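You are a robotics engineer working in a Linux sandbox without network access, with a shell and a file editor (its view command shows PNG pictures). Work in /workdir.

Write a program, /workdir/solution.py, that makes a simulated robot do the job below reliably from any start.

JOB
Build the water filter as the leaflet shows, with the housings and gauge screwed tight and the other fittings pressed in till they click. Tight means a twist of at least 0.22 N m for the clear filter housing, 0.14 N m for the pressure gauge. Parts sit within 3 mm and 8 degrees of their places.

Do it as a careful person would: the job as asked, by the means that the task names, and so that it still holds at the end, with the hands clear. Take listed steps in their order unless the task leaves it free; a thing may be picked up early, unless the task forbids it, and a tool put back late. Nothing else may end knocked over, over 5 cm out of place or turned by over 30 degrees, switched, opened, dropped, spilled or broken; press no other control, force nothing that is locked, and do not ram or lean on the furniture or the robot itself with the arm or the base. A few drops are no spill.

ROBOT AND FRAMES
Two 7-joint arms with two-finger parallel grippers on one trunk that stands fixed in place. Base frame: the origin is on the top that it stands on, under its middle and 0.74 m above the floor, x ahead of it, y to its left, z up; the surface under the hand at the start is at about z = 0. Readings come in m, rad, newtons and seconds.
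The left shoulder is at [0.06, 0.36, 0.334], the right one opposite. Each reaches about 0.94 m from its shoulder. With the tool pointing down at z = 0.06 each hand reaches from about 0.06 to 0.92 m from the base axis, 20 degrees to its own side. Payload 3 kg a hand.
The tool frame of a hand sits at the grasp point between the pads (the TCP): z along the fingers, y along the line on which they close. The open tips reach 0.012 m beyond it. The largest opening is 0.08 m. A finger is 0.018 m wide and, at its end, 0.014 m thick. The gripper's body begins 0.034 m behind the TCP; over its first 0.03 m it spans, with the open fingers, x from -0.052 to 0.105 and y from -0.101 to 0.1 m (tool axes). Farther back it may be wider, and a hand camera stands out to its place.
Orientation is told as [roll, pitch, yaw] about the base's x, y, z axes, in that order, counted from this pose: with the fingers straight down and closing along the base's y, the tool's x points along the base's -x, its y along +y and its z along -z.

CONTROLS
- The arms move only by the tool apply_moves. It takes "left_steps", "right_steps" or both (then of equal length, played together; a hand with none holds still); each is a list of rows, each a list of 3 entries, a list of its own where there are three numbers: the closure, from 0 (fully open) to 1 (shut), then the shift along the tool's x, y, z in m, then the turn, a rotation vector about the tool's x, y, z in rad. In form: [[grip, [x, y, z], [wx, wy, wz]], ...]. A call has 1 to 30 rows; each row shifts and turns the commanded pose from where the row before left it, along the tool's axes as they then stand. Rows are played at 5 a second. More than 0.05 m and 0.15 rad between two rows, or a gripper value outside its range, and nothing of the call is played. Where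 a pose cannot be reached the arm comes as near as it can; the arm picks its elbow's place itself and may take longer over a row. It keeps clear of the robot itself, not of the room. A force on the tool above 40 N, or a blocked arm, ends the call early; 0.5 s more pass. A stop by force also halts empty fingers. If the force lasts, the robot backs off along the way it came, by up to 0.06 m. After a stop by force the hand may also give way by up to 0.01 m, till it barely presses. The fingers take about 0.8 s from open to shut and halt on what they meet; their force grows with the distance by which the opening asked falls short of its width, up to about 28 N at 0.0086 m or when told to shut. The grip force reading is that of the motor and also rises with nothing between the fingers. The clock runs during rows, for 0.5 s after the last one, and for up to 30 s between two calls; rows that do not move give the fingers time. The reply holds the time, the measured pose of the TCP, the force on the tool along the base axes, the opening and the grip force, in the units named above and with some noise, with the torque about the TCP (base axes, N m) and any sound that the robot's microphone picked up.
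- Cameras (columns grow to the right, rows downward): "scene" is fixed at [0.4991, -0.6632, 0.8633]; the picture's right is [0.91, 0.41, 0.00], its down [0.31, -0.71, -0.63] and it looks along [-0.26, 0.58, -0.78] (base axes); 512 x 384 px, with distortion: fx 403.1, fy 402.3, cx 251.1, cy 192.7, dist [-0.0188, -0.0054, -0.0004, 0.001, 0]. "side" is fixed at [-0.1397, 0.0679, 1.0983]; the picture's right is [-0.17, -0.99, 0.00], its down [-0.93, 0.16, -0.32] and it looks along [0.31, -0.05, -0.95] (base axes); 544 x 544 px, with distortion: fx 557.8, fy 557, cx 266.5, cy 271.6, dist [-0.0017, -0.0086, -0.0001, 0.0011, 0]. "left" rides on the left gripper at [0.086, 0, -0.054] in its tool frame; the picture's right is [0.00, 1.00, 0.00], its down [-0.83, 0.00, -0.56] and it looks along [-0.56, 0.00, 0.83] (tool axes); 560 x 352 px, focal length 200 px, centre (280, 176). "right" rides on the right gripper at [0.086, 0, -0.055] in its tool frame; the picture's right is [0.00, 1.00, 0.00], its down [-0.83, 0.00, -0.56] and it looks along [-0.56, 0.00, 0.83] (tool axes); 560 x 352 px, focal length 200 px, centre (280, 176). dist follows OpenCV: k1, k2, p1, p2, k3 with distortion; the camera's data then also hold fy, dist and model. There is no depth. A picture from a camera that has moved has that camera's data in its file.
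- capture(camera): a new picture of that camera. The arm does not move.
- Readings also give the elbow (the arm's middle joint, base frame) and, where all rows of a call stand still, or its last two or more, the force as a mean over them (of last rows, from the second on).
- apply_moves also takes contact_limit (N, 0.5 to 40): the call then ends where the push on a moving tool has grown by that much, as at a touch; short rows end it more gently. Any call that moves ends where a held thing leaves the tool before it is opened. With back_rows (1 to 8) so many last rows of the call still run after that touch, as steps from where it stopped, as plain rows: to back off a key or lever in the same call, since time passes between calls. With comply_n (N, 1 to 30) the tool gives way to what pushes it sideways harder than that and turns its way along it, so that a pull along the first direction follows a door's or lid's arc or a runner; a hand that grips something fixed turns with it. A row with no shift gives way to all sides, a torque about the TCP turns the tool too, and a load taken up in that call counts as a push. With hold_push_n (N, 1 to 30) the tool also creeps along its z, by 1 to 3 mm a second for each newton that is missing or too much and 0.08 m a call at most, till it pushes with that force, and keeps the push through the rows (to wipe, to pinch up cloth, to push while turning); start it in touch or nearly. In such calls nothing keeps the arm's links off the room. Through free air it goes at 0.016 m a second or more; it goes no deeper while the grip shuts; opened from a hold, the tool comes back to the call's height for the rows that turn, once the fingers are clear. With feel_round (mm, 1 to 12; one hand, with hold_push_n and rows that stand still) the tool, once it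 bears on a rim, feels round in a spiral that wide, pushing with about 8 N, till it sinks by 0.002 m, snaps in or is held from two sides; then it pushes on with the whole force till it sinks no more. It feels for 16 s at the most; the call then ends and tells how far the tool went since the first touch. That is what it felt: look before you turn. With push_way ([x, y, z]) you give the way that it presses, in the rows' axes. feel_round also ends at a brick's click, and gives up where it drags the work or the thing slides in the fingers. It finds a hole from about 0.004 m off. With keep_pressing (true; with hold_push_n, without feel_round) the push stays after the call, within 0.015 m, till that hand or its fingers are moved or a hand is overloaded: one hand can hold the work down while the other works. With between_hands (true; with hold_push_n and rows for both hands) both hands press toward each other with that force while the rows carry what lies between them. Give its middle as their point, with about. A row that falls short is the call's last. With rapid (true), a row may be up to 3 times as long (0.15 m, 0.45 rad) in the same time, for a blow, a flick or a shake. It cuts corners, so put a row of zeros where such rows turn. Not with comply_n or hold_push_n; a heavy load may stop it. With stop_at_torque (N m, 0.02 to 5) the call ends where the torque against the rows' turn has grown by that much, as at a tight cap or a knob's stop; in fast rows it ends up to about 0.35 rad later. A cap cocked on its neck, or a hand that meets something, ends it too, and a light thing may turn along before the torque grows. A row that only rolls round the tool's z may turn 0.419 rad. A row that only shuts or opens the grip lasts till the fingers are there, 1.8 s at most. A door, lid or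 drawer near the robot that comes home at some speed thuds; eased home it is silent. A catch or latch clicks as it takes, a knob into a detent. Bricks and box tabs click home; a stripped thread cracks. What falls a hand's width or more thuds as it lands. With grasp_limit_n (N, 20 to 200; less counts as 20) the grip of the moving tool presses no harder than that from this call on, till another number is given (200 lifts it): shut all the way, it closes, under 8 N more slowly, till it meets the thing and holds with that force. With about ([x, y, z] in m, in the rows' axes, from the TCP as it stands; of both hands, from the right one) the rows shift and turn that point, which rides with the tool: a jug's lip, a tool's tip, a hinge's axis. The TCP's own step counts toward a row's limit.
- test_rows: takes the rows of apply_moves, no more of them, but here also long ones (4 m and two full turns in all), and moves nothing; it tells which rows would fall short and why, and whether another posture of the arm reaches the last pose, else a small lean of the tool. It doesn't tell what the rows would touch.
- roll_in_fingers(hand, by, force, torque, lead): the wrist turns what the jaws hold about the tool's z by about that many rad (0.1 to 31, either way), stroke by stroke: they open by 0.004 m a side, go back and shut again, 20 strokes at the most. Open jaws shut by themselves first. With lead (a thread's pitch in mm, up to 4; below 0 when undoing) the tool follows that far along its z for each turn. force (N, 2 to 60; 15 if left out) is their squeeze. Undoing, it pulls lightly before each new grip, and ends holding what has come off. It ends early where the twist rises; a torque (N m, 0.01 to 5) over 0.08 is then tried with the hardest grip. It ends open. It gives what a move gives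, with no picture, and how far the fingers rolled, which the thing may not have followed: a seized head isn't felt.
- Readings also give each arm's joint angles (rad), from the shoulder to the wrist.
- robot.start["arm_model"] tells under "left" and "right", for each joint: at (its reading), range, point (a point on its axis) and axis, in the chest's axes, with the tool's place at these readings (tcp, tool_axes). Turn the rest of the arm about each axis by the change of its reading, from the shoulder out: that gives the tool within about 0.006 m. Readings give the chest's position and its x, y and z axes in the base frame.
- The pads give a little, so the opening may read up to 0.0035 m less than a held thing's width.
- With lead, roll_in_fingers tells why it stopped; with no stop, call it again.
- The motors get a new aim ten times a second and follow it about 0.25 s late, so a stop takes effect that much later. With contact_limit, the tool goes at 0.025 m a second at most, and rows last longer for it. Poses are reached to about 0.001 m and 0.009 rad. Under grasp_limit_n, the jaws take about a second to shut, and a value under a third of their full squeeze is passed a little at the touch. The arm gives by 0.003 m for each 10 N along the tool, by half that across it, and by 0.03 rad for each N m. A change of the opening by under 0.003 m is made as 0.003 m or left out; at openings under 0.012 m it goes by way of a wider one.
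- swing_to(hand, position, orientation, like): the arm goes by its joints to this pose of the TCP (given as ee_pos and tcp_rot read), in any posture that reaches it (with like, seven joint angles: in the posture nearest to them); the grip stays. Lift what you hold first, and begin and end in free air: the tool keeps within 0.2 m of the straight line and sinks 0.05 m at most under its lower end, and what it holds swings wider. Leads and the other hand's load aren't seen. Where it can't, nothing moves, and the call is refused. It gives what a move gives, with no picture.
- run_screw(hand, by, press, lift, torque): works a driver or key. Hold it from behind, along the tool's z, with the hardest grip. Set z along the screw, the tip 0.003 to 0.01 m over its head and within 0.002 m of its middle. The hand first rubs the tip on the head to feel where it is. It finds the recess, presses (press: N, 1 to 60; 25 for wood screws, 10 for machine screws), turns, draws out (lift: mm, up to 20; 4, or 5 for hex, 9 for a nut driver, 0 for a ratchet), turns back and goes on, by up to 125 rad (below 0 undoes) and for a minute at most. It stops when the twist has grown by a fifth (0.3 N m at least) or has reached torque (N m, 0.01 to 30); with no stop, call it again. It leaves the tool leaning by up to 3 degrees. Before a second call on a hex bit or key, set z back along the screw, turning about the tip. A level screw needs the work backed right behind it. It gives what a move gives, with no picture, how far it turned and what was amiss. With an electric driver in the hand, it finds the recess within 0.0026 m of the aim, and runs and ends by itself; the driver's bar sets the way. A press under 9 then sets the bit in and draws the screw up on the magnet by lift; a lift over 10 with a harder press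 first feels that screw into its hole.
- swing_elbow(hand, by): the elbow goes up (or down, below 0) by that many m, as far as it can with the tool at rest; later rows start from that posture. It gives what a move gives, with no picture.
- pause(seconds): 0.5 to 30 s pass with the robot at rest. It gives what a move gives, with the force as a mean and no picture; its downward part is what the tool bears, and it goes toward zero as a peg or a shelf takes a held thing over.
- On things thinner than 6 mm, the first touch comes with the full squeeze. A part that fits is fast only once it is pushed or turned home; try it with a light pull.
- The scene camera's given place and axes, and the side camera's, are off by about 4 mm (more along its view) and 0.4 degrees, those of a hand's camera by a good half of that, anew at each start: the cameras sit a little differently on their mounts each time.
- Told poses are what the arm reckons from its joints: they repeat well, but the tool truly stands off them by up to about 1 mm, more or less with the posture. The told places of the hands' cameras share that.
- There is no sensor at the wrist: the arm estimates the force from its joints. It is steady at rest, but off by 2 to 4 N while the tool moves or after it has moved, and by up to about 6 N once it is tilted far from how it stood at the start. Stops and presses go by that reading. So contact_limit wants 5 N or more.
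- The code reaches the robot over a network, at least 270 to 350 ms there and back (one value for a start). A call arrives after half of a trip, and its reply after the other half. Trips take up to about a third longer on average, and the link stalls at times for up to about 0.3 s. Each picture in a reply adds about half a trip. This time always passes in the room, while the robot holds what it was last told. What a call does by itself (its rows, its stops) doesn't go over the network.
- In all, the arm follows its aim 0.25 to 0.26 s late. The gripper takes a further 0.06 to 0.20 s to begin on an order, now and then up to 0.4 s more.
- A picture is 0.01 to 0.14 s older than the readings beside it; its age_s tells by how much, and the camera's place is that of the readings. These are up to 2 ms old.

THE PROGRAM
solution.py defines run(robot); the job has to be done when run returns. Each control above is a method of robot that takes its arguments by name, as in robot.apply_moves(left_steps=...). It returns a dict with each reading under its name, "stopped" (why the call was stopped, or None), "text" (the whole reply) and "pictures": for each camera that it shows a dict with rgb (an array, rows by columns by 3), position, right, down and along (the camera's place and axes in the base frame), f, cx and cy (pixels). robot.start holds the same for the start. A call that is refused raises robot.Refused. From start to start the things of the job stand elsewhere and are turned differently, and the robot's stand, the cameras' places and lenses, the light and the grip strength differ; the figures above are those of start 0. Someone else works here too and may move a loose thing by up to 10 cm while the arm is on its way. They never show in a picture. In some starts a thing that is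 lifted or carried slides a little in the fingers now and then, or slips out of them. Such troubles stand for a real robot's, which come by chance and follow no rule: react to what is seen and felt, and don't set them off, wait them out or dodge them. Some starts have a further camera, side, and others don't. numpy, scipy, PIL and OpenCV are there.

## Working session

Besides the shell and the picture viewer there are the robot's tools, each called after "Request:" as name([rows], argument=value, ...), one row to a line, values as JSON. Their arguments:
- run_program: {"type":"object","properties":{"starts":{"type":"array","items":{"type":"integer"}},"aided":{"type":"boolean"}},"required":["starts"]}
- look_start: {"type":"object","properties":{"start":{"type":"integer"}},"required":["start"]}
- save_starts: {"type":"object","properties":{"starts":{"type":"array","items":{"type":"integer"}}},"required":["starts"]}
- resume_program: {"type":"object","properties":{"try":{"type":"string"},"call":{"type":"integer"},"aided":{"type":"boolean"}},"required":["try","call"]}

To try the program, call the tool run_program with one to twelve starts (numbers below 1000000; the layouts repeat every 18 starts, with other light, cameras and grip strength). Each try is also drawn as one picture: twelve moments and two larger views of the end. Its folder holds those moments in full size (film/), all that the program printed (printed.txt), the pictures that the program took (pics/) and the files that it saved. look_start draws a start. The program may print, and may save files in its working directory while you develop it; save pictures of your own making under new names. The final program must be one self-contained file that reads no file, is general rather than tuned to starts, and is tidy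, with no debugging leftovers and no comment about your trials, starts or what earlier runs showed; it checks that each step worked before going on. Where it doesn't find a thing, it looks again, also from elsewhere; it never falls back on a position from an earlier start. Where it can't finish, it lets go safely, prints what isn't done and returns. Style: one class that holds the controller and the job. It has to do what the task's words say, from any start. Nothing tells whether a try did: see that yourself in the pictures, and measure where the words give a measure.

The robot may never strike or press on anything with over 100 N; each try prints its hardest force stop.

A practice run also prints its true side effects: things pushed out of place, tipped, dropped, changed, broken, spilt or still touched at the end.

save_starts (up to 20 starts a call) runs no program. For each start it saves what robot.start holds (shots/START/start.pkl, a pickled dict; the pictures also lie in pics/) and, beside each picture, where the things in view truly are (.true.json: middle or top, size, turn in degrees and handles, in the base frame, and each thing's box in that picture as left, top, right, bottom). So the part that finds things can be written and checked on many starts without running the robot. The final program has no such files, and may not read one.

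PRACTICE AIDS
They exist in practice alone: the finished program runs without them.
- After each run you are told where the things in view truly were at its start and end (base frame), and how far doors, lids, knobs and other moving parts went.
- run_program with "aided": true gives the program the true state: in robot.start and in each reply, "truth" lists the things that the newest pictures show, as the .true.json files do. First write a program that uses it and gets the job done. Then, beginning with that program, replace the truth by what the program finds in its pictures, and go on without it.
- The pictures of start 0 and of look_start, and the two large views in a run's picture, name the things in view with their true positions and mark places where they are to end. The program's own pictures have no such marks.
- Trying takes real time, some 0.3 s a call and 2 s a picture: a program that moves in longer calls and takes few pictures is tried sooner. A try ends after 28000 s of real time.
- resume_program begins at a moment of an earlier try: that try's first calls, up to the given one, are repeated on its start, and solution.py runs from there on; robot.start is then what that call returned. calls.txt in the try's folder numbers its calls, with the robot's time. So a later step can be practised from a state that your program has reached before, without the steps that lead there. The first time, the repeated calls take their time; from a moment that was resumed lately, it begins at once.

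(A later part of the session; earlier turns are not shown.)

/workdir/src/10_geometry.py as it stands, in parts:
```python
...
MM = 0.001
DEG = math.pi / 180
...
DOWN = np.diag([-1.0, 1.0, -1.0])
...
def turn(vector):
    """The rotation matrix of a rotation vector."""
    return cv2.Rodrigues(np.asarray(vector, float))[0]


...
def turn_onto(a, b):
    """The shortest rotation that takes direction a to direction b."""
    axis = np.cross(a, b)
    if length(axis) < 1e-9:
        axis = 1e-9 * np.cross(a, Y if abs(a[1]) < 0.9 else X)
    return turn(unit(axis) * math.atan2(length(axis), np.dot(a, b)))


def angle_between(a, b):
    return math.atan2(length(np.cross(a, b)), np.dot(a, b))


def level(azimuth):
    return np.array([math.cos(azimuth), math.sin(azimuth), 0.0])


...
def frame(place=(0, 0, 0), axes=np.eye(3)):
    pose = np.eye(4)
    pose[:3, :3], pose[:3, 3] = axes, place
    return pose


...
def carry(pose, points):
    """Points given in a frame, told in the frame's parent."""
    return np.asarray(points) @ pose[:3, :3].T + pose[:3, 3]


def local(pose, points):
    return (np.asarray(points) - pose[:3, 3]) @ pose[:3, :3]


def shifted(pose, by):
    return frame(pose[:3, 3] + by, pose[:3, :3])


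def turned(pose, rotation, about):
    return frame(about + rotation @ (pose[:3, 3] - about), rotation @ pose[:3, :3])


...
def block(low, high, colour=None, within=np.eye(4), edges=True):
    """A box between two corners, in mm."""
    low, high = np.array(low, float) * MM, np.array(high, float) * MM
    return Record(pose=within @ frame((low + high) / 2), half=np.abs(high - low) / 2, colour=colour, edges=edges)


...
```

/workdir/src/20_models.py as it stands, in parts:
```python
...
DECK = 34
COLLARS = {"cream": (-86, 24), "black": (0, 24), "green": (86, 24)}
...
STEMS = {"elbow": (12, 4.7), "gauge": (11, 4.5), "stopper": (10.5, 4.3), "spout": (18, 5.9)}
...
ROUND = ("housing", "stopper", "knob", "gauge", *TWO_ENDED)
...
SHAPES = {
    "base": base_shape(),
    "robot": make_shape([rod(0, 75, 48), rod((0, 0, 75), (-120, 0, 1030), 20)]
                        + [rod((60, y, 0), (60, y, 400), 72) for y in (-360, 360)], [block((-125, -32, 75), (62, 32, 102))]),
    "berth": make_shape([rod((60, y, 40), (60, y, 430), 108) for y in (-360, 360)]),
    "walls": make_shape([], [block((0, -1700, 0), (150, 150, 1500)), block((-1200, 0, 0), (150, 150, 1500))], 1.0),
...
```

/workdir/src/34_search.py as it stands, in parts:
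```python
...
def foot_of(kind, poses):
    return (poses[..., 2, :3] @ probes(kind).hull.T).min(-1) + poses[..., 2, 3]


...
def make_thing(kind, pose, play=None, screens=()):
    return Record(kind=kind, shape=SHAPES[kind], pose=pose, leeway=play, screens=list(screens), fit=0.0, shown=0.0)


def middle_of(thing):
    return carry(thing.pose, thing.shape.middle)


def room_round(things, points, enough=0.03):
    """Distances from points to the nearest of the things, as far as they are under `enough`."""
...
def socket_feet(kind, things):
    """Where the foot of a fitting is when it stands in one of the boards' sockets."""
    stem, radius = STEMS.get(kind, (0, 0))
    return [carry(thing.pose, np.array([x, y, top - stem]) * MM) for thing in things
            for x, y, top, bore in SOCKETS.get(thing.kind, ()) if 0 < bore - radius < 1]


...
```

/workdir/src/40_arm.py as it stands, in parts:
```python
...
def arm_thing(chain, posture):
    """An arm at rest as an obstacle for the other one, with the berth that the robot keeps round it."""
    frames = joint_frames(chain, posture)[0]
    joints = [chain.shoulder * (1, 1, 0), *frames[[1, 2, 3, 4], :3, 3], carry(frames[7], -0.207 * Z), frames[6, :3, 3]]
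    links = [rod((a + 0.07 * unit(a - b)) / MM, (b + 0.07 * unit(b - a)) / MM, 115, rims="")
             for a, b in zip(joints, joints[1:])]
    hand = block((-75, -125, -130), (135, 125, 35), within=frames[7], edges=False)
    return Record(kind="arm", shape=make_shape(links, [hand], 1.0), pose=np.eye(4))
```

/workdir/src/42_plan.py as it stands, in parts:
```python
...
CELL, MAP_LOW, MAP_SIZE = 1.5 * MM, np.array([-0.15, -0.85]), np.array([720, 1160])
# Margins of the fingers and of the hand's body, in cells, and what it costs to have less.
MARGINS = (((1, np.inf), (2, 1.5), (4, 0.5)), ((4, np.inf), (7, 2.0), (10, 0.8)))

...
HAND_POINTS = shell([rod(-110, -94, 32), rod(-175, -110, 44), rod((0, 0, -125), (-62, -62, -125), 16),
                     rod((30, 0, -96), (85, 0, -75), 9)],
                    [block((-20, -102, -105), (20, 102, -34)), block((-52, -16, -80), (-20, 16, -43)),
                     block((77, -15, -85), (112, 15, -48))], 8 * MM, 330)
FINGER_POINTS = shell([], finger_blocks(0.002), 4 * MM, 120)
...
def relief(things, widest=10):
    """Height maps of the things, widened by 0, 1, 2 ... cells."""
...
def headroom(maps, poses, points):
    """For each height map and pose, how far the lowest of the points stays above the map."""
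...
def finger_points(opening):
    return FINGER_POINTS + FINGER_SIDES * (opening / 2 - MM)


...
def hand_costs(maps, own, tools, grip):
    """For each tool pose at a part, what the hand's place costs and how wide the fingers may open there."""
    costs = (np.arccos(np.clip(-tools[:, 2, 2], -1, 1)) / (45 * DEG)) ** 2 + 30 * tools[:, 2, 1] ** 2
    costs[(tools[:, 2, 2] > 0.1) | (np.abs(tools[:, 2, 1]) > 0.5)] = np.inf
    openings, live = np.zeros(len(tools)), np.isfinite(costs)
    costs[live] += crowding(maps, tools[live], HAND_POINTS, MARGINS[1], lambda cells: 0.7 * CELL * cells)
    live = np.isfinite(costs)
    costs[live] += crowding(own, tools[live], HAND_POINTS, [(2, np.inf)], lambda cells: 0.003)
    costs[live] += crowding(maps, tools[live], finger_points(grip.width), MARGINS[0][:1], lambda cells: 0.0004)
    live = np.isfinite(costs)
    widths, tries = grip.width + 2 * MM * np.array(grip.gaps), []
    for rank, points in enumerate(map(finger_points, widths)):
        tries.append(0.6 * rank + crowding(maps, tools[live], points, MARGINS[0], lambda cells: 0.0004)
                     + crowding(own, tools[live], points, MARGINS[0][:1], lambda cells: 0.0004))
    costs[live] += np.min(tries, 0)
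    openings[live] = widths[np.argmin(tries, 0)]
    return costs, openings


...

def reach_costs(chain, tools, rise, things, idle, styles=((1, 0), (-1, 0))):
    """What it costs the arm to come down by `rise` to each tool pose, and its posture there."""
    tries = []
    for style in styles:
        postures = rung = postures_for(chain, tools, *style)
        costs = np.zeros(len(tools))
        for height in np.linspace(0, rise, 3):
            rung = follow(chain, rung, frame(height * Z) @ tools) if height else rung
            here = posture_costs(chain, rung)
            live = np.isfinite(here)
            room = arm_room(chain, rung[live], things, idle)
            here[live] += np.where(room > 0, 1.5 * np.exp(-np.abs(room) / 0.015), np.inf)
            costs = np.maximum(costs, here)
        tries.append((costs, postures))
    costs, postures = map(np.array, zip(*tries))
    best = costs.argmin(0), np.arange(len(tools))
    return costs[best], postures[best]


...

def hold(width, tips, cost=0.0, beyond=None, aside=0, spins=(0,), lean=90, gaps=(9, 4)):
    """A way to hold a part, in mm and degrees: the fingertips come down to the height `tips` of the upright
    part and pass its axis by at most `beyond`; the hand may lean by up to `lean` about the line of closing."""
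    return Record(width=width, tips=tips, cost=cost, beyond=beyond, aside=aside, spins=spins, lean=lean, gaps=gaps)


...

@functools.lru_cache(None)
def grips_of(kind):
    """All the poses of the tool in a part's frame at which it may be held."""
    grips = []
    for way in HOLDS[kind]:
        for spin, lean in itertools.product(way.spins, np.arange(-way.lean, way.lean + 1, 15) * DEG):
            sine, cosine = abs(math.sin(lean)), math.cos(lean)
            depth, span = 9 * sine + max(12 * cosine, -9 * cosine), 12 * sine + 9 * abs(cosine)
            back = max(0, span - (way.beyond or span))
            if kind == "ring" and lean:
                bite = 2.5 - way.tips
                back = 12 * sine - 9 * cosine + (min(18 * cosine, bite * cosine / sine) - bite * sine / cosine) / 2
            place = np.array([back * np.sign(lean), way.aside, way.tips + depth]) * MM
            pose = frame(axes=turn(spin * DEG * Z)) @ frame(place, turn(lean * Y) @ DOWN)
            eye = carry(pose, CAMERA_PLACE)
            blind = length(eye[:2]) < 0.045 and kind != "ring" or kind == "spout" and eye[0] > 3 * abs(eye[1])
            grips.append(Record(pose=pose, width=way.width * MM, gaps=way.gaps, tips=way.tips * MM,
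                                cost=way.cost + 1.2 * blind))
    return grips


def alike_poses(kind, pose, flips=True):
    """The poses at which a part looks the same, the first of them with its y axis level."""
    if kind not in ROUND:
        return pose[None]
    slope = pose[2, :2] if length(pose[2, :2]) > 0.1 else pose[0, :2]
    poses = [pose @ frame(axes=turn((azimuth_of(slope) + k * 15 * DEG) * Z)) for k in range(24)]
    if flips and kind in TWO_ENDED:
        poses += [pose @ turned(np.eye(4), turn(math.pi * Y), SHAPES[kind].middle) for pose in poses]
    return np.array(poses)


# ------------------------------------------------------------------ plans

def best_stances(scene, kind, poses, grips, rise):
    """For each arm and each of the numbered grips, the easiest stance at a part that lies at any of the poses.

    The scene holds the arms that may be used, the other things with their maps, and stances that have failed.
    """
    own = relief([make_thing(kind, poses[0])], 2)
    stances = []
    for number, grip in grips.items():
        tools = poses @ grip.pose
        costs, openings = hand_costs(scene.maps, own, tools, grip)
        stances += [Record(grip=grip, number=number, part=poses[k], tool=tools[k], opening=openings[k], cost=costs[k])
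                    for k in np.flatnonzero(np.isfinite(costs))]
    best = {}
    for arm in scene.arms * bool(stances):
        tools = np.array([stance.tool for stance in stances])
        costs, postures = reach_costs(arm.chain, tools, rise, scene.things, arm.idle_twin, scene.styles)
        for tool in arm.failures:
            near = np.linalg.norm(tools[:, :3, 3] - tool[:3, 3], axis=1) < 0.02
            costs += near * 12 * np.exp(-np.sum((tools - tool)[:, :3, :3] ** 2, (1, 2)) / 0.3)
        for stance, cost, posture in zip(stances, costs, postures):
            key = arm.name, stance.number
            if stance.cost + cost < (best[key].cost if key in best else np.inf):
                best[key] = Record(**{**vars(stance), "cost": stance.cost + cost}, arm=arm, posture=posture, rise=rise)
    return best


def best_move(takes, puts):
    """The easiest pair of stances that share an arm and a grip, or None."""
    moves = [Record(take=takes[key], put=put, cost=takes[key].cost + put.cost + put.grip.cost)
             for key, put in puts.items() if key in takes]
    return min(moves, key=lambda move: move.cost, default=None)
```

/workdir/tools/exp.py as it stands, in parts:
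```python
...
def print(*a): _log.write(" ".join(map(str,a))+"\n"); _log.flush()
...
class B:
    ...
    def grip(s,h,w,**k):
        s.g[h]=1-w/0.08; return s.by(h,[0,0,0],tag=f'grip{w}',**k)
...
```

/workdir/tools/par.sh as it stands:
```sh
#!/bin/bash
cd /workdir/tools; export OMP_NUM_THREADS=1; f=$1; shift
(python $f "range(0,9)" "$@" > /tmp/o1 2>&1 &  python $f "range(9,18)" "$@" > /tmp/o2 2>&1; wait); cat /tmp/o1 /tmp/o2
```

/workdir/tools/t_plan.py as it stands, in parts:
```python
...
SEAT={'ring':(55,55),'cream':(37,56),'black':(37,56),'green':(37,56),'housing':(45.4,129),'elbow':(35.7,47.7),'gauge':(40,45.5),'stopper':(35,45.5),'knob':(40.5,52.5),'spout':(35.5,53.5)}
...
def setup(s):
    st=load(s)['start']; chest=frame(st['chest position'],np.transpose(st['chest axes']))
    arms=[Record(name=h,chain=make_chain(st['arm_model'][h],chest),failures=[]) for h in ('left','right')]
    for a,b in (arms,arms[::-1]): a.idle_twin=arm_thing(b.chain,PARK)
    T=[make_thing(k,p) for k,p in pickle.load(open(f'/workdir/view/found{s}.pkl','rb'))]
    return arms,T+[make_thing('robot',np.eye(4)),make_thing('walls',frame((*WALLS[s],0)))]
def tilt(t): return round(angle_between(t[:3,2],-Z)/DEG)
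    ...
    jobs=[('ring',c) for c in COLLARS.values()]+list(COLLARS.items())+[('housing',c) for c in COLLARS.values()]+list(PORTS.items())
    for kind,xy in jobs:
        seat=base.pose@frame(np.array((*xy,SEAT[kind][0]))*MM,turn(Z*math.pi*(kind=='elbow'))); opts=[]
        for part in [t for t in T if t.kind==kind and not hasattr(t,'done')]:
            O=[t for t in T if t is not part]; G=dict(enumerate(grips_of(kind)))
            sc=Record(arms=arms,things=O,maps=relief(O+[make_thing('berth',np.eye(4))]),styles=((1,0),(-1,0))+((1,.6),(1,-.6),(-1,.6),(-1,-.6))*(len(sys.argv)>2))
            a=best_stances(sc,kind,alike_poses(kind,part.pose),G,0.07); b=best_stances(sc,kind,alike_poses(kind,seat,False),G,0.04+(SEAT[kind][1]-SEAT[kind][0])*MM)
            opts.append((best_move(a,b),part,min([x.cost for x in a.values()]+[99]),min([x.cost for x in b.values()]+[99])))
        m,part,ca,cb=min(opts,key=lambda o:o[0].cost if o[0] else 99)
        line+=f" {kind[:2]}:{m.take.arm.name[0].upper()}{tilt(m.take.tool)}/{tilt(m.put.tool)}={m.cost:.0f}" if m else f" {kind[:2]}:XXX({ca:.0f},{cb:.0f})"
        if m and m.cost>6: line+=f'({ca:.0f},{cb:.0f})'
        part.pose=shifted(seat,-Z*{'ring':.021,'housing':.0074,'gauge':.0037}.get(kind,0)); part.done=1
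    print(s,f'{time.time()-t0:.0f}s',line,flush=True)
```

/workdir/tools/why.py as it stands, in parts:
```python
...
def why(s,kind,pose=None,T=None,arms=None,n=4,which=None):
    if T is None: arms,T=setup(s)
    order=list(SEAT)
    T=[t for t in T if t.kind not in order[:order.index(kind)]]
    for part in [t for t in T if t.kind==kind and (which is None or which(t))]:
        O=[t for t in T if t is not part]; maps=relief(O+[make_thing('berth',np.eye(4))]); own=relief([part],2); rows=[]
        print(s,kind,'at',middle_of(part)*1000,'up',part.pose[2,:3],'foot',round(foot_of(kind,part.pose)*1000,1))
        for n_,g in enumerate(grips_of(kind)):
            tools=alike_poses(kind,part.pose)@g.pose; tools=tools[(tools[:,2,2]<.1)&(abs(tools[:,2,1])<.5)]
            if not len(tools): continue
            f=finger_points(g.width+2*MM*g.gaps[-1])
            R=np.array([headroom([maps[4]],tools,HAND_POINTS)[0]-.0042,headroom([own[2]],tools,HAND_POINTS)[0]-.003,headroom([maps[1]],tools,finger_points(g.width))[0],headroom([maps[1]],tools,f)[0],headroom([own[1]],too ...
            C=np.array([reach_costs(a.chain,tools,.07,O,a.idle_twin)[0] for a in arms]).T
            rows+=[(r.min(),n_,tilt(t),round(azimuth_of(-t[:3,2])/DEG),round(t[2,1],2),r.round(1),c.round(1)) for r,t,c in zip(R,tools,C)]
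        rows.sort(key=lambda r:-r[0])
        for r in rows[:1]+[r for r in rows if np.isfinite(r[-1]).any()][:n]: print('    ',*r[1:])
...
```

```bash
cd /workdir
python - <<'EOF'
p='/workdir/src/42_plan.py'; s=open(p).read()
s=s.replace("((4, np.inf), (7, 2.0), (10, 0.8)))","((2, np.inf), (4, 4.0), (7, 2.0), (10, 0.8)))")
s=s.replace('''+ 30 * tools[:, 2, 1] ** 2''','''+ 15 * tools[:, 2, 1] ** 2''').replace("> 0.5)] = np.inf","> 0.6)] = np.inf")
i=s.index('def hold('); j=s.index('@functools.lru_cache(None)\ndef grips_of')
s=s[:i]+'''def hold(width, tips, cost=0.0, beyond=None, aside=0, spins=(0,), leans=(0, 90), gaps=(9, 4)):
    """A way to hold a part, in mm and degrees: the fingertips come down to the height `tips` of the upright
    part and pass its axis by at most `beyond`. The hand leans about the line of closing, either way."""
    leans = {side * lean for lean in range(leans[0], leans[1] + 1, 15) for side in (-1, 1)}
    return Record(width=width, tips=tips, cost=cost, beyond=beyond, aside=aside, spins=spins, leans=leans, gaps=gaps)


def barrel_holds(width, *heights):
    return ([hold(width, tips, 0.3 + 0.1 * rank, gaps=(12, 5)) for rank, tips in enumerate(heights)]
            + [hold(width, tips, 1.5, 5, leans=(45, 135), gaps=(12, 5)) for tips in (5, 38, 70)])


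HOLDS = {
    "ring": [hold(3.6, tips, cost, aside=side * 26.5, leans=(0, 45), gaps=(5, 3.2))
             for tips, cost in ((-2.5, 0), (0.7, 2.5)) for side in (-1, 1)],
    **{colour: barrel_holds(40.2, 66, 45, 76) for colour in COLLARS},
    "housing": [hold(30.8, 96.5), hold(30.8, 96.5, 1.5, 4, leans=(60, 90))] + barrel_holds(54.6, 73, 50),
    "elbow": [hold(37.1, tips, cost, beyond, side * -9.45, (side * 90,), leans) for side in (-1, 1)
              for tips, cost, beyond, leans in ((18, 0, None, (0, 60)), (18, 0.2, 7, (45, 135)), (20, 2, 4, (45, 135)))]
    + [hold(18.2, 18, 0.5, spins=(0, 180), leans=(0, 60))],
    "gauge": [hold(39.5, 16), hold(39.5, 21, 0.5), hold(39.5, 18, 1.5, 5, leans=(45, 180))],
    "stopper": [hold(15.2, 12.5), hold(15.2, 15.5, 1.0), hold(15.2, 12.5, 0.4, 5, leans=(30, 135))],
    "knob": [hold(29, 2.5), hold(29, 8, 0.8), hold(29, 12, 2.0), hold(29, 2.5, 0.8, 8, leans=(30, 180))],
    "spout": [hold(9.3, tips, cost, spins=spins, leans=(0, 60)) for tips in (121, 100, 70)
              for spins, cost in (((0, 180), 0), ((-30, 30, 150, 210), 0.8))],
}


'''+s[j:]
s=s.replace("np.arange(-way.lean, way.lean + 1, 15) * DEG","np.radians(sorted(way.leans))")
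s=s.replace('''    if kind not in ROUND:
        return pose[None]
''','''    if kind not in ROUND:
        droop = np.clip(-pose[2, 0] * pose[2, 1], -0.2, 0.2)
        return (pose @ frame(axes=turn(droop * Z)))[None]
''').replace('"""The poses at which a part looks the same, the first of them with its y axis level."""','"""The poses at which a part is much the same to the fingers, among them those that let them close level."""')
s+='''

def at_rest(kind, pose):
    """A seen pose, set upright and down on the table, a board or its rails where it nearly is so."""
    way = Z * np.sign(pose[2, 2])
    if kind != "spout" and angle_between(pose[:3, 2], way) < 6 * DEG:
        pose = turned(pose, turn_onto(pose[:3, 2], way), carry(pose, SHAPES[kind].middle))
    levels = (1, 9, 16, DECK + 1) if kind == "ring" else (0, 8, DECK)
    drop = min((foot_of(kind, pose) - height * MM for height in levels), key=abs)
    return shifted(pose, -drop * Z * (-0.004 < drop < 0.002))


def open_spots(maps, kind, count=4):
    """Flat places with room round them, within easy reach, where a part may be set down."""
    heights, reach = maps[0][::4, ::4], SHAPES[kind].reach
    spots = np.moveaxis(np.indices(heights.shape), 0, -1) * 4 * CELL + MAP_LOW
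    flat = cv2.morphologyEx(heights, cv2.MORPH_GRADIENT, np.ones((3, 3))) < 0.001
    to_step, to_thing, to_tall = (4 * CELL * cv2.distanceTransform(np.uint8(mask), cv2.DIST_L2, 5) for mask in
                                  (flat & (heights < 0.01), maps[2][::4, ::4] < 0.02, maps[2][::4, ::4] < 0.06))
    from_arm = np.hypot(spots[..., 0] - 0.06, np.abs(spots[..., 1]) - 0.36)
    merit = to_tall.clip(0, 0.16) + to_thing.clip(0, 0.08) - 2 * (np.abs(from_arm - 0.39) - 0.06).clip(0)
    merit -= (np.abs(spots[..., 1]) - 0.3).clip(0)
    merit[(to_step < 0.6 * reach + 0.01) | (np.abs(spots[..., 1]) > 0.52) | (spots[..., 0] < 0.2)] = -np.inf
    for _ in range(count):
        best = np.unravel_index(merit.argmax(), merit.shape)
        if np.isfinite(merit[best]):
            yield np.append(spots[best], heights[best])
        merit[np.linalg.norm(spots - spots[best], axis=2) < 0.12] = -np.inf


def stations(scene, kind):
    """Poses at which a part can be left for a new grip, each with the depth by which it sinks in there."""
    def spins(count):
        return [turn(2 * math.pi * k / count * Z) for k in range(count)]

    loose = [thing for thing in scene.things if thing.kind in HOLDS]
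    for foot in socket_feet(kind, scene.things):
        if room_round(loose, foot[None] + 0.015 * Z)[0] > 0.025:
            yield from ((frame(foot, axes), STEMS[kind][0] * MM) for axes in spins(1 if kind in ROUND else 8))
    standing = [np.eye(3)] * (kind not in STEMS)
    lying = [axes @ turn(side * math.pi / 2 * X) for axes in spins(4) for side in (-1, 1)[:1 + (kind not in ROUND)]]
    spots = list(open_spots(scene.maps, kind))
    for axes, spot in [*itertools.product(standing, spots), *itertools.product(lying * (kind != "ring"), spots[:2])]:
        place = (spot - axes @ SHAPES[kind].middle) * (1, 1, 0) + (spot[2] - foot_of(kind, frame(axes=axes))) * Z
        yield frame(place, axes), 0.0


def plan_move(scene, part, goal, depth, detour):
    """The next move of a part toward its goal: straight there or, where that is easier by `detour`, to a station."""
    def stances(pose, numbers, rise, flips=False):
        poses = alike_poses(part.kind, pose, flips)
        return best_stances(scene, part.kind, poses, {number: grips[number] for number in numbers}, rise)

    grips = grips_of(part.kind)
    takes = stances(part.pose, range(len(grips)), 0.06, True)
    puts = stances(goal, range(len(grips) * bool(takes)), depth + 0.04)
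    best = best_move(takes, puts, depth=depth, final=True)
    least = sum(min((stance.cost + stance.grip.cost for stance in side.values()), default=np.inf)
                for side in (takes, puts))
    for pose, sink in stations(scene, part.kind) if best.cost > least + detour else ():
        move = best_move(takes, stances(pose, {number for _, number in takes}, sink + 0.04), depth=sink, final=False)
        if move.cost + detour < best.cost:
            move.cost += best_move(stances(pose, {number for _, number in puts}, 0.06, True), puts).cost + detour
            best = min(best, move, key=lambda option: option.cost)
        if best.cost < least + detour + 3.5 and not best.final:
            break
    best.part = part
    return best
'''
i=s.index('def best_move'); j=s.index('def at_rest')
s=s[:i]+'''def best_move(takes, puts, **marks):
    """The easiest pair of stances that share an arm and a grip; its cost is infinite if there is none."""
    moves = [Record(take=takes[key], put=put, cost=takes[key].cost + put.cost + put.grip.cost, **marks)
             for key, put in puts.items() if key in takes]
    return min(moves, key=lambda move: move.cost, default=Record(cost=np.inf, **marks))


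'''+s[j:]
s=s.replace('''# ------------------------------------------------------------------ plans
''','''# ------------------------------------------------------------------ plans

PLAIN_STYLES = ((1, 0), (-1, 0))
ALL_STYLES = tuple(itertools.product((1, -1), (0, -0.7, 0.7)))

''').replace("idle, styles=((1, 0), (-1, 0))):","idle, styles):")
open(p,'w').write(s)
p='/workdir/src/40_arm.py'; s=open(p).read()
s=s.replace("/ MM, 115, rims","/ MM, 98, rims")
open(p,'w').write(s)
p='/workdir/src/20_models.py'; s=open(p).read()
s=s.replace("(60, y, 430), 108)","(60, y, 430), 95)")
open(p,'w').write(s)
p='/workdir/tools/t_plan.py'; s=open(p).read()
s=s.replace("make_thing(k,p) for","make_thing(k,at_rest(k,p) if k in HOLDS else p) for")
s=s[:s.index("    for kind,xy in jobs")]+'''    for kind,xy in jobs:
        seat=base.pose@frame(np.array((*xy,SEAT[kind][0]))*MM,turn(Z*math.pi*(kind=='elbow'))); line+=f" {kind[:2]}:"
        for n in range(3):
          for styles in (PLAIN_STYLES,ALL_STYLES):
            opts=[]
            for part in [t for t in T if t.kind==kind and not hasattr(t,'done')]:
                O=[t for t in T if t is not part]
                sc=Record(arms=arms,things=O,maps=relief(O+[make_thing('berth',np.eye(4))]),styles=styles)
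                opts.append(plan_move(sc,part,seat,(SEAT[kind][1]-SEAT[kind][0])*MM,2+2*n))
            m=min(opts,key=lambda o:o.cost); part=m.part
            if m.cost<12: break
          if m.cost>1e3: line+='XXXXX'; break
          line+=f"{m.take.arm.name[0].upper()}{tilt(m.take.tool)}/{tilt(m.put.tool)}={m.cost:.0f}"+'*'*(styles is ALL_STYLES)+'~'*(m.take.grip.cost>1.4)
          if m.final: break
          line+='>'; part.pose=m.put.part
        part.pose=shifted(seat,-Z*{'ring':.021,'housing':.0074,'gauge':.0037}.get(kind,0)); part.done=1
    print(s,f'{time.time()-t0:.0f}s',line,flush=True)
'''
s=s.replace("*(m.take.grip.cost>1.4)","*int(m.take.grip.cost>1.4)")
open(p,'w').write(s)
p='/workdir/tools/why.py'; s=open(p).read()
s=s.replace("a.idle_twin)[0]","a.idle_twin,ALL_STYLES)[0]").replace("<.5)]","<.6)]").replace("headroom([maps[4]],tools,HAND_POINTS)[0]-.0042","headroom([maps[2]],tools,HAND_POINTS)[0]-.0021").replace("headroom([own[1]],tools,f)[0]","headroom([own[1]],tools,finger_points(g.width+2*MM*g.gaps[0]))[0]")
open(p,'w').write(s)
EOF
tools/par.sh t_plan.py
```

```text
0 8s  ri:R30/30=5~ ri:R30/30=6~ ri:XXXXX cr:R60/60=5 bl:R15/15=1 gr:L0/0=1 ho:R15/15=0 ho:R15/15=1 ho:L30/30=1 el:XXXXX ga:XXXXX st:R30/30=3 kn:L13/15=11>L45/45=5 sp:R20/15=2
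1 9s  ri:R30/30=4 ri:L30/30=5 ri:R30/30=5~ cr:L30/60=3 bl:L15/15=1 gr:L15/15=1 ho:R15/15=0 ho:L15/15=0 ho:R12/0=6>R30/60=3 el:XXXXX ga:L30/30=1 st:L30/30=2 kn:L30/30=3 sp:L12/15=0
2 13s  ri:R0/0=3 ri:R15/15=4 ri:R30/30=5~ cr:R0/0=0 bl:R15/15=2 gr:L15/15=1 ho:R0/0=0 ho:L30/60=4 ho:L30/60=3 el:XXXXX ga:L30/30=1 st:L30/30=2 kn:R30/30=1 sp:R4/0=0
3 13s  ri:R15/15=4 ri:L30/30=5 ri:R30/30=5~ cr:R0/0=0 bl:L15/15=1 gr:L15/15=1 ho:L15/15=1 ho:L16/75=4 ho:L41/60=15*~ el:L29/60=19*~>R15/15=2 ga:R30/30=1 st:L45/45=4~ kn:L30/30=3 sp:L12/15=1
4 10s  ri:R15/15=4 ri:R30/30=5~ ri:L45/45=6~ cr:L30/30=3 bl:L15/15=1 gr:L0/0=1 ho:R0/0=0 ho:L15/15=0 ho:L31/60=3 el:XXXXX ga:L30/30=1 st:L30/30=2 kn:L3/30=1 sp:R4/0=1
5 8s  ri:R0/0=3 ri:R15/15=4 ri:R15/15=4 cr:R44/45=3 bl:L0/0=0 gr:L15/15=1 ho:L0/0=0 ho:L1/0=6~>R30/60=3 ho:XXXXX el:L32/60=11~>L15/15=2 ga:L30/30=2 st:L30/30=2 kn:L2/30=1 sp:R4/0=0
6 14s  ri:L45/45=6~ ri:R15/15=7~ ri:R30/30=9~ cr:L0/90=5 bl:L30/30=2 gr:L15/15=1 ho:R15/15=0 ho:L22/75=5 ho:R33/30=10~>L15/75=3 el:L30/60=16*>R15/15=9* ga:L30/30=1 st:L30/30=2 kn:L30/30=3 sp:R3/0=1
7 8s  ri:R0/0=3 ri:R0/0=3 ri:R30/30=5~ cr:R30/30=2 bl:R15/15=1 gr:R15/15=1 ho:R0/0=0 ho:L0/0=0 ho:L15/15=1 el:XXXXX ga:L30/30=3 st:L30/30=3 kn:L30/30=3 sp:R12/15=2
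8 13s  ri:R15/15=3 ri:R15/15=4 ri:R30/30=5~ cr:R0/0=0 bl:L0/0=0 gr:L30/30=1 ho:L0/0=0 ho:L16/75=4 ho:L27/30=8~>L45/45=2 el:L9/60=11*>R15/15=7 ga:L30/30=1 st:L30/30=2 kn:R30/30=2 sp:R4/0=1
9 8s  ri:R15/15=4 ri:R30/30=5~ ri:R30/30=6~ cr:L16/60=3 bl:L0/0=1 gr:L15/15=1 ho:R0/0=0 ho:L0/0=0 ho:L15/15=0 el:XXXXX ga:L30/30=3 st:R30/30=2 kn:L15/30=3 sp:R3/0=1
10 11s  ri:R15/15=3 ri:R15/15=4 ri:R15/15=5 cr:R30/30=2 bl:R15/15=1 gr:L15/15=1 ho:R0/0=0 ho:L0/0=0 ho:L22/75=7 el:L28/60=12>R30/30=2 ga:L30/30=2 st:R30/30=3 kn:L20/45=6* sp:R11/15=2
11 7s  ri:R15/15=3 ri:R15/15=4 ri:R30/30=5~ cr:R30/30=2 bl:L15/15=1 gr:L0/0=0 ho:L0/0=0 ho:L0/0=0 ho:L0/0=0 el:XXXXX ga:L30/30=1 st:R30/30=2 kn:R30/30=3 sp:R4/0=1
12 11s  ri:R15/15=3 ri:R15/15=4 ri:R15/15=4 cr:L0/0=0 bl:R30/30=3 gr:R44/45=3 ho:L0/0=0 ho:L0/0=0 ho:L30/60=4 el:XXXXX ga:L30/30=2 st:L39/45=8 kn:L15/15=2 sp:R3/0=0
13 7s  ri:L30/30=5 ri:R30/30=6~ ri:L45/45=7~ cr:L15/15=1 bl:R0/0=0 gr:R0/0=0 ho:L0/0=0 ho:L15/15=0 ho:L30/30=1 el:XXXXX ga:L30/30=1 st:R30/30=2 kn:R16/30=3 sp:R3/0=0
14 9s  ri:R15/15=4 ri:R0/0=3 ri:R30/30=5~ cr:R30/30=2 bl:R0/0=0 gr:R15/15=1 ho:R0/0=0 ho:L0/0=0 ho:L16/75=4 el:XXXXX ga:L30/30=2 st:L30/30=3 kn:L6/30=3 sp:R3/0=0
15 13s  ri:R15/15=4 ri:R15/15=4 ri:R30/30=6~ cr:L30/30=2 bl:L0/0=1 gr:R0/0=1 ho:L0/0=0 ho:L30/60=2 ho:L16/75=4 el:L31/60=12>L30/30=4 ga:L30/30=2 st:L30/30=2 kn:L30/30=3 sp:R4/0=1
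16 7s  ri:L30/30=4 ri:R30/30=5~ ri:R30/30=5~ cr:L0/0=1 bl:R0/0=0 gr:R0/0=1 ho:L0/0=0 ho:L0/0=0 ho:L15/15=0 el:L32/60=11~>R15/15=2 ga:L30/30=2 st:L30/30=2 kn:L30/30=2 sp:R3/0=1
17 11s  ri:R15/15=4 ri:R30/30=5~ ri:L30/30=5~ cr:R0/0=0 bl:L15/15=1 gr:L15/15=1 ho:L15/15=0 ho:L2/0=6>L15/75=3 ho:L2/0=7~>L15/75=3 el:L34/60=19*~>R15/15=1 ga:L30/30=2 st:R30/30=3 kn:L30/30=3 sp:R3/0=0
```

```bash
cd /workdir/tools && export OMP_NUM_THREADS=1; python why.py "[0,1,2,9,11]" elbow 2;  python why.py "[5]" housing 4 "lambda t:t.pose[1,3]<.2"; python why.py "[0]" ring 5 "lambda t:t.pose[1,3]>.3";  python why.py "[0]" gauge 5; cat > /tmp/t.py <<'EOF'
from t_plan import *
arms,T=setup(2); T=[t for t in T if t.kind not in('housing','ring')]; part=[t for t in T if t.kind=='elbow'][0]; O=[t for t in T if t is not part]
sc=Record(arms=arms,things=O,maps=relief(O+[make_thing('berth',np.eye(4))]),styles=PLAIN_STYLES); G=grips_of('elbow')
tk=best_stances(sc,'elbow',alike_poses('elbow',part.pose),dict(enumerate(G)),.06); print({k:(tilt(v.tool),tilt(v.grip.pose),round(float(v.cost),1)) for k,v in tk.items()})
for pose,sink in list(stations(sc,'elbow'))[:3]:
    for n in sorted({n for _,n in tk}):
        g=G[n]; tools=(pose@g.pose)[None]; m=sc.maps; own=relief([make_thing('elbow',pose)],2)
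        if tilt(g.pose)<70: print(n,tilt(g.pose),np.array([headroom([m[2]],tools,HAND_POINTS),headroom([own[2]],tools,HAND_POINTS),headroom([m[1]],tools,finger_points(g.width))]).ravel()*1e3)
EOF
PYTHONPATH=. python /tmp/t.py
```

```text
0 elbow at [283.69 367.56  16.89] up [-0.07 -1.   -0.04] foot 8.0
     34 13 152 -0.0 [20.6 29.7  5.3  5.3 13.3] [inf inf]
     66 47 -28 0.0 [ 8.9 16.   5.1  5.1 13. ] [0.1 0.3]
     65 32 -28 0.0 [26.6 33.7  4.9  4.9 12.9] [0.5 0.2]
1 elbow at [382.13 533.6   16.79] up [-0.04 -1.    0.01] foot 8.0
     32 14 -60 -0.0 [31.2 31.6  5.4  5.4 13.4] [2.1 inf]
     32 14 -60 -0.0 [31.2 31.6  5.4  5.4 13.4] [2.1 inf]
     64 14 -60 0.0 [31.2 32.   5.4  5.4 13.4] [0.2 inf]
2 elbow at [373.64 379.62  17.12] up [-0.11 -0.99 -0.  ] foot 8.0
     36 45 128 -0.0 [12.6 19.7  2.5  2.5 14.1] [1.4 inf]
     36 45 128 -0.0 [12.6 19.7  2.5  2.5 14.1] [1.4 inf]
     35 30 128 -0.0 [30.2 22.7  1.2  1.2 14.1] [1.2 inf]
9 elbow at [324.83 366.86  16.97] up [-0.1 -1.  -0. ] foot 8.0
     34 15 -7 -0.0 [41.7 29.8  5.8  5.8 13.8] [inf 0.8]
     34 15 -7 -0.0 [41.7 29.8  5.8  5.8 13.8] [inf 0.8]
     62 15 -7 0.0 [35.3 29.3  5.8  5.8 13.8] [inf 0.8]
11 elbow at [353.32 171.28  17.24] up [-0.03 -1.   -0.09] foot 8.0
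     33 5 38 -0.0 [22.7 29.8  3.8  3.8 11.8] [0.3 0.1]
     33 5 38 -0.0 [22.7 29.8  3.8  3.8 11.8] [0.3 0.1]
     63 5 38 0.0 [22.9 29.8  3.8  3.8 11.8] [0.3 0.1]
5 housing at [526.19 114.1   27.73] up [ 0.13 -0.99 -0.01] foot 0.0
     57 41 132 -0.5 [ 2.6  1.7  4.2  1.1 -1.8] [1.3 0.2]
     57 41 132 -0.5 [ 2.6  1.7  4.2  1.1 -1.8] [1.3 0.2]
     56 33 153 -0.5 [ 8.   7.1  3.8  0.7 -2.2] [1.7 0.2]
     49 34 -150 0.5 [ 7.4  5.6  3.7  0.7 -2.3] [0.5 0.5]
     54 34 -150 -0.5 [ 7.4  5.6  3.7  0.7 -2.3] [0.5 0.3]
0 ring at [177.66 360.96  17.  ] up [-0. -0.  1.] foot 16.0
     15 30 -30 -0.0 [ 1.9 13.2  0.7  0.7  5.6] [inf inf]
     21 45 -15 -0.0 [-24.8 -17.7   0.7   0.7  11.1] [inf 1.6]
     14 45 -30 -0.0 [-28.3 -17.7   0.7   0.7  11.1] [inf 1.6]
     21 45 0 -0.0 [-37.6 -17.7   0.7   0.7  11.1] [inf 1.4]
     7 45 0 -0.0 [-40.8 -20.9  -2.5  -2.5   7.9] [inf 1.6]
     27 45 -30 0.0 [-291.5   21.2    0.7    0.7   11.1] [inf 1.6]
0 gauge at [ 213.68 -355.21   21.81] up [ 0.19 -0.75  0.63] foot 8.0
     18 36 -55 -0.0 [27.6 34.7 10.1 10.1 18.1] [inf inf]
     20 65 -51 0.2 [-7.5 -0.4  5.9  5.1 12.1] [inf 1.4]
     7 65 -59 -0.2 [-10.7  -3.6   2.7   1.9   8.9] [inf 1.4]
     7 65 -51 0.2 [-10.7  -3.6   2.7   1.9   8.9] [inf 1.5]
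     20 64 -63 -0.39 [-16.2  -9.1   0.4  -1.1   4.9] [inf 1.4]
     8 80 -63 -0.2 [-24.6 -17.5   5.4   4.6  11.6] [inf 1.4]Traceback (most recent call last):
  File "/tmp/t.py", line 1, in <module>
    from t_plan import *
  File "/workdir/tools/t_plan.py", line 2, in <module>
    from lib import *
  File "/workdir/tools/lib.py", line 2, in <module>
    for _f in sorted(_g.glob('/workdir/src/[1-5]*.py')): exec(compile(open(_f).read(),_f,'exec'))
                                                         ~~~~^^^^^^^^^^^^^^^^^^^^^^^^^^^^^^^^^^^^
  File "/workdir/src/10_geometry.py", line 6, in <module>
    import cv2
ModuleNotFoundError: No module named 'cv2'
```

```bash
cd /workdir && python - <<'EOF'
p='/workdir/src/42_plan.py'; s=open(p).read()
s=s.replace("block((77, -15, -85), (112, 15, -48))]","block((-14, -15, -28), (14, 15, 0), within=frame(CAMERA_PLACE, turn(-34 * DEG * Y)))]")
s=s.replace("range(leans[0], leans[1] + 1, 15)","range(leans[0], leans[1] + 1, (*leans, 15)[2])")
s=s.replace('''              for tips, cost, beyond, leans in ((18, 0, None, (0, 60)), (18, 0.2, 7, (45, 135)), (20, 2, 4, (45, 135)))]''',
'''              for tips, cost, beyond, leans in ((18, 0, None, (0, 60)), (21, 0.3, 7, (36, 90, 6)), (21, 2, 4, (45, 135)))]''')
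s=s.replace("hold(30.8, 96.5, 1.5, 4, leans=(60, 90))]","hold(30.8, 96.5, 1.5, 3, leans=(60, 90), gaps=(10, 7, 4))]")
s=s.replace('''    own = relief([make_thing(kind, poses[0])], 2)
    stances = []
''','''    own, poses, stances = relief([make_thing(kind, pose)], 2), alike_poses(kind, pose, taking), []
    if taking and scene.thorough:
        poses = np.concatenate([poses @ turned(np.eye(4), turn(skew * DEG), SHAPES[kind].middle) for skew in SKEWS])
''').replace("def best_stances(scene, kind, poses, grips, rise):","def best_stances(scene, kind, pose, grips, rise, taking=False):").replace(" that lies at any of the poses."," with the given pose.")
s=s.replace('''    def stances(pose, numbers, rise, flips=False):
        poses = alike_poses(part.kind, pose, flips)
        return best_stances(scene, part.kind, poses, {number: grips[number] for number in numbers}, rise)
''','''    def stances(pose, numbers, rise, taking=False):
        return best_stances(scene, part.kind, pose, {number: grips[number] for number in numbers}, rise, taking)
''')
s=s.replace('''PLAIN_STYLES = ((1, 0), (-1, 0))
ALL_STYLES = tuple(itertools.product((1, -1), (0, -0.7, 0.7)))
''','''SKEWS = np.array([(0, 0, 0), (0, 0, 7.5)])
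''').replace("arm.idle_twin, scene.styles)","arm.idle_twin, scene.thorough)").replace("idle, styles):","idle, thorough=False):").replace("for style in styles:","for style in itertools.product((1, -1), (0, -0.7, 0.7) if thorough else (0,)):")
open(p,'w').write(s)
p='/workdir/src/40_arm.py'; s=open(p).read()
s=s.replace("/ MM, 98, rims","/ MM, 90, rims")
open(p,'w').write(s)
p='/workdir/tools/t_plan.py'; s=open(p).read()
s=s.replace("(PLAIN_STYLES,ALL_STYLES)","(False,True)").replace("styles=styles","thorough=styles").replace("(styles is ALL_STYLES)","styles").replace('''          line+=f"{m.take''','''          if m.cost>6 or n: line+=f"{m.take''')
open(p,'w').write(s)
p='/workdir/tools/why.py'; s=open(p).read()
s=s.replace("ALL_STYLES","True")
open(p,'w').write(s)
EOF
tools/par.sh t_plan.py | sed -E 's/ [a-z]{2}:( |$)/  /g;s/ [a-z]{2}:( |$)/  /g;s/ +/ /g'
```

```text
0 11s ri:R30/30=13*~ el:XXXXX ga:XXXXX kn:L13/15=10>L45/45=4 
1 15s ho:R12/0=6>R30/60=3 el:L47/42=9>L30/30=2 
2 14s el:L45/45=10~>R15/15=2 
3 15s ho:L41/60=15*~ el:L29/60=13*~>R15/15=2 
4 17s ri:L45/45=6~ el:L25/66=25*~>L60/60=13*~ 
5 9s ho:L1/0=6~>R30/60=3 ho:XXXXX el:L32/60=9~>L15/15=2 
6 14s ri:R0/0=6~ ri:R30/30=8~ ho:L15/90=8~ el:L54/36=10*>R15/15=5* 
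7 8s el:XXXXX 
8 11s ho:L27/30=8~>L45/45=2 el:L15/54=9~>R15/15=3 
9 9s el:XXXXX 
10 16s ho:L22/75=7 el:L28/60=11~>R30/30=2 
11 9s el:XXXXX 
12 16s el:L32/60=15*~>R30/30=2 
13 9s ri:L45/45=7~ el:L25/66=15*~>L15/15=4 
14 10s el:XXXXX 
15 14s el:L31/60=11~>L30/30=4 
16 8s el:L32/60=8~>R15/15=2 
17 12s ho:>L15/75=3 ho:L2/0=7~>L15/75=3 el:L28/66=14*~>R15/15=1 
```

```bash
cd /workdir && python - <<'EOF'
p='/workdir/src/42_plan.py'; s=open(p).read()
s=s.replace("def stations(scene, kind):","def stations(scene, kind, goal, depth):").replace("stations(scene, part.kind) if","stations(scene, part.kind, goal, depth) if")
s=s.replace('''    loose = [thing for thing in scene.things if thing.kind in HOLDS]
''','''    if kind not in ROUND:
        yield from ((goal @ frame(0.005 * Z, axes), depth - 0.005) for axes in spins(12)[1:])
    loose = [thing for thing in scene.things if thing.kind in HOLDS]
''')
open(p,'w').write(s)
EOF
tools/par.sh t_plan.py | sed -E 's/ [a-z]{2}:( |$)/  /g;s/ [a-z]{2}:( |$)/  /g;s/ +/ /g'; cd tools;  python why.py "[5]" housing 4 "lambda t:t.pose[1,3]<.2"; python why.py "[0]" ring 3 "lambda t:t.pose[1,3]>.3";  python why.py "[0]" gauge 5;
```

```text
0 9s ri:R30/30=13*~ el:XXXXX ga:XXXXX kn:L13/15=10>L45/45=4 
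1 9s ho:R12/0=6>R30/60=3 el:L47/42=9>L30/30=2 
2 12s el:L45/45=10~>R15/15=2 
3 13s ho:L41/60=15*~ el:L29/60=13*~>R15/15=2 
4 17s ri:L45/45=6~ el:L25/66=25*~>L60/60=13*~ 
5 9s ho:L1/0=6~>R30/60=3 ho:XXXXX el:L32/60=9~>L15/15=2 
6 13s ri:R0/0=6~ ri:R30/30=8~ ho:L15/90=8~ el:L54/36=10*>R15/15=5* 
7 9s el:R16/75=20*~>R15/15=6>R15/15=2 
8 11s ho:L27/30=8~>L45/45=2 el:L15/54=9~>R15/15=3 
9 9s el:R18/72=20*~>L36/36=9>R30/30=2 
10 12s ho:L22/75=7 el:L28/60=11~>R30/30=2 
11 7s el:XXXXX 
12 13s el:L32/60=15*~>R30/30=2 
13 8s ri:L45/45=7~ el:L25/66=15*~>L15/15=4 
14 10s el:XXXXX 
15 14s el:L31/60=11~>L30/30=4 
16 8s el:L32/60=8~>R15/15=2 
17 12s ho:>L15/75=3 ho:L2/0=7~>L15/75=3 el:L28/66=14*~>R15/15=1 
5 housing at [526.19 114.1   27.73] up [ 0.13 -0.99 -0.01] foot 0.0
     57 41 132 -0.5 [ 2.6  1.7  4.2  1.1 -1.8] [1.3 0.2]
     57 41 132 -0.5 [ 2.6  1.7  4.2  1.1 -1.8] [1.3 0.2]
     47 33 153 0.5 [ 3.7  7.1  3.8  0.7 -2.2] [1.9 0.3]
     56 33 153 -0.5 [ 8.   7.1  3.8  0.7 -2.2] [1.7 0.2]
     49 34 -150 0.5 [ 7.4  5.6  3.7  0.7 -2.3] [0.5 0.5]
0 ring at [177.66 360.96  17.  ] up [-0. -0.  1.] foot 16.0
     15 30 -30 -0.0 [ 3.1 18.8  0.7  0.7  5.6] [inf 1.9]
     15 30 -30 -0.0 [ 3.1 18.8  0.7  0.7  5.6] [inf 1.9]
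     27 45 -30 0.0 [ 9.9 21.2  0.7  0.7 11.1] [inf 1.6]
     21 45 -15 -0.0 [-15.9  -8.8   0.7   0.7  11.1] [inf 1.6]
0 gauge at [ 213.68 -355.21   21.81] up [ 0.19 -0.75  0.63] foot 8.0
     18 36 -55 -0.0 [27.6 34.7 10.1 10.1 18.1] [inf inf]
     20 65 -51 0.2 [-7.5 -0.4  5.9  5.1 12.1] [inf 1.4]
     7 65 -59 -0.2 [-10.7  -3.6   2.7   1.9   8.9] [inf 1.4]
     7 65 -51 0.2 [-10.7  -3.6   2.7   1.9   8.9] [inf 1.5]
     20 64 -63 -0.39 [-16.2  -9.1   0.4  -1.1   4.9] [inf 1.4]
     8 80 -63 -0.2 [-24.6 -17.5   5.4   4.6  11.6] [inf 1.4]
```

```bash
cd /workdir/tools && export OMP_NUM_THREADS=1; cat > t.py <<'EOF'
from t_plan import *
arms,T=setup(11); base=T[0]; T=[t for t in T if t.kind not in('housing','ring',*COLLARS)]+[make_thing('housing',base.pose@frame(np.array((*c,38))*MM)) for c in COLLARS.values()]; part=[t for t in T if t.kind=='elbow'][0]; O=[t for t in T if t is not part]
sc=Record(arms=arms,things=O,maps=relief(O+[make_thing('berth',np.eye(4))]),thorough=False); G=grips_of('elbow')
tk=best_stances(sc,'elbow',part.pose,dict(enumerate(G)),.06,True); print({k:(tilt(v.tool),tilt(v.grip.pose),round(float(v.cost),1),float(v.grip.cost)) for k,v in tk.items() if k[0]=='left' and tilt(v.grip.pose)<70})
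seat=base.pose@frame(np.array((*PORTS['elbow'],35.7))*MM,turn(Z*math.pi))
for pose,sink in list(stations(sc,'elbow',seat,.012))[3:8:2]:
    print('--')
    for n in sorted({n for _,n in tk}):
        g=G[n]; tools=(pose@g.pose)[None]; m=sc.maps; own=relief([make_thing('elbow',pose)],2)
        if tilt(g.pose)<70 and g.cost<2: print(n,tilt(g.pose),np.array([headroom([m[2]],tools,HAND_POINTS),headroom([own[2]],tools,HAND_POINTS),headroom([m[1]],tools,finger_points(g.width))]).ravel()*1e3,hand_costs(m,own,tools,g)[0],[reach_costs(a.chain,tools,.05,O,a.idle_twin)[0] for a in arms])
EOF
python t.py
```

```text
{}
--
--
--
```

```bash
cd /workdir/tools && export OMP_NUM_THREADS=1; cat >> t.py <<'EOF'
print([ (t.kind,local(t.pose,middle_of(part))*1e3) for t in T if t.kind in('base','grey board')], part.pose)
for n,g in enumerate(G):
    tools=alike_poses('elbow',part.pose)@g.pose; m=sc.maps; own=relief([part],2)
    if tilt(tools[0])<50 and n<45: print(n,tilt(tools[0]),tilt(g.pose),g.cost,np.array([headroom([m[2]],tools,HAND_POINTS),headroom([own[2]],tools,HAND_POINTS),headroom([m[1]],tools,finger_points(g.width)),headroom([m[1]],tools,finger_points(g.width+.008)),headroom([own[1]],tools,finger_points(g.width+.008))]).ravel()*1e3,hand_costs(m,own,tools,g)[0])
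EOF
python t.py
```

```text
{}
--
--
--
[('base', array([  71.28, -217.47,   17.24])), ('grey board', array([102.85,   4.78,  17.24]))] [[ 0.61 -0.09  0.78  0.33]
 [-0.79 -0.03  0.61  0.17]
 [-0.03 -1.   -0.09  0.02]
 [ 0.    0.    0.    1.  ]]
8 35 60 1.2 [-10.36  -2.36  -6.61  -8.6    1.39] [inf]
21 47 48 1.5 [-24.52 -16.52   0.7   -5.69   9.17] [inf]
22 41 54 1.5 [-13.74  -5.74   1.07  -5.03   9.06] [inf]
23 35 60 1.5 [-2.78  5.22  0.97 -4.44  8.97] [inf]
24 29 66 1.5 [ 8.24 16.24  0.89 -3.93  8.89] [inf]
25 23 72 1.5 [19.19 27.19  0.83 -3.51  8.83] [inf]
26 17 78 1.5 [24.47 31.39  0.78 -3.17  8.78] [inf]
27 11 84 0.3 [21.29 30.79  0.76 -2.93  8.75] [inf]
28 5 90 0.3 [21.77 29.79  0.75  0.75  8.75] [2.61]
37 35 60 3.2 [ 0.21  8.21  3.96 -1.46 11.96] [inf]
38 20 75 3.2 [27.5  35.59  3.79 -4.28 11.79] [inf]
39 5 90 2.0 [24.75 32.78  3.73  3.73 11.73] [2.61]
40 10 105 2.0 [29.41 32.56  4.9  -6.43 12.9 ] [inf]
41 25 120 2.0 [33.36 25.66  4.43 -4.85 12.43] [inf]
42 40 135 2.0 [21.46 16.43  4.03 -5.64 12.02] [inf]
43 35 60 0.0 [13.42 21.42 -6.61 -8.6   1.39] [inf]
```

```bash
cd /workdir/tools && export OMP_NUM_THREADS=1; sed -i 's/setup(11)/setup(12)/' t.py; head -10 t.py > t2.py; python t2.py; rm t2.py
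```

```text
{}
--
--
--
```

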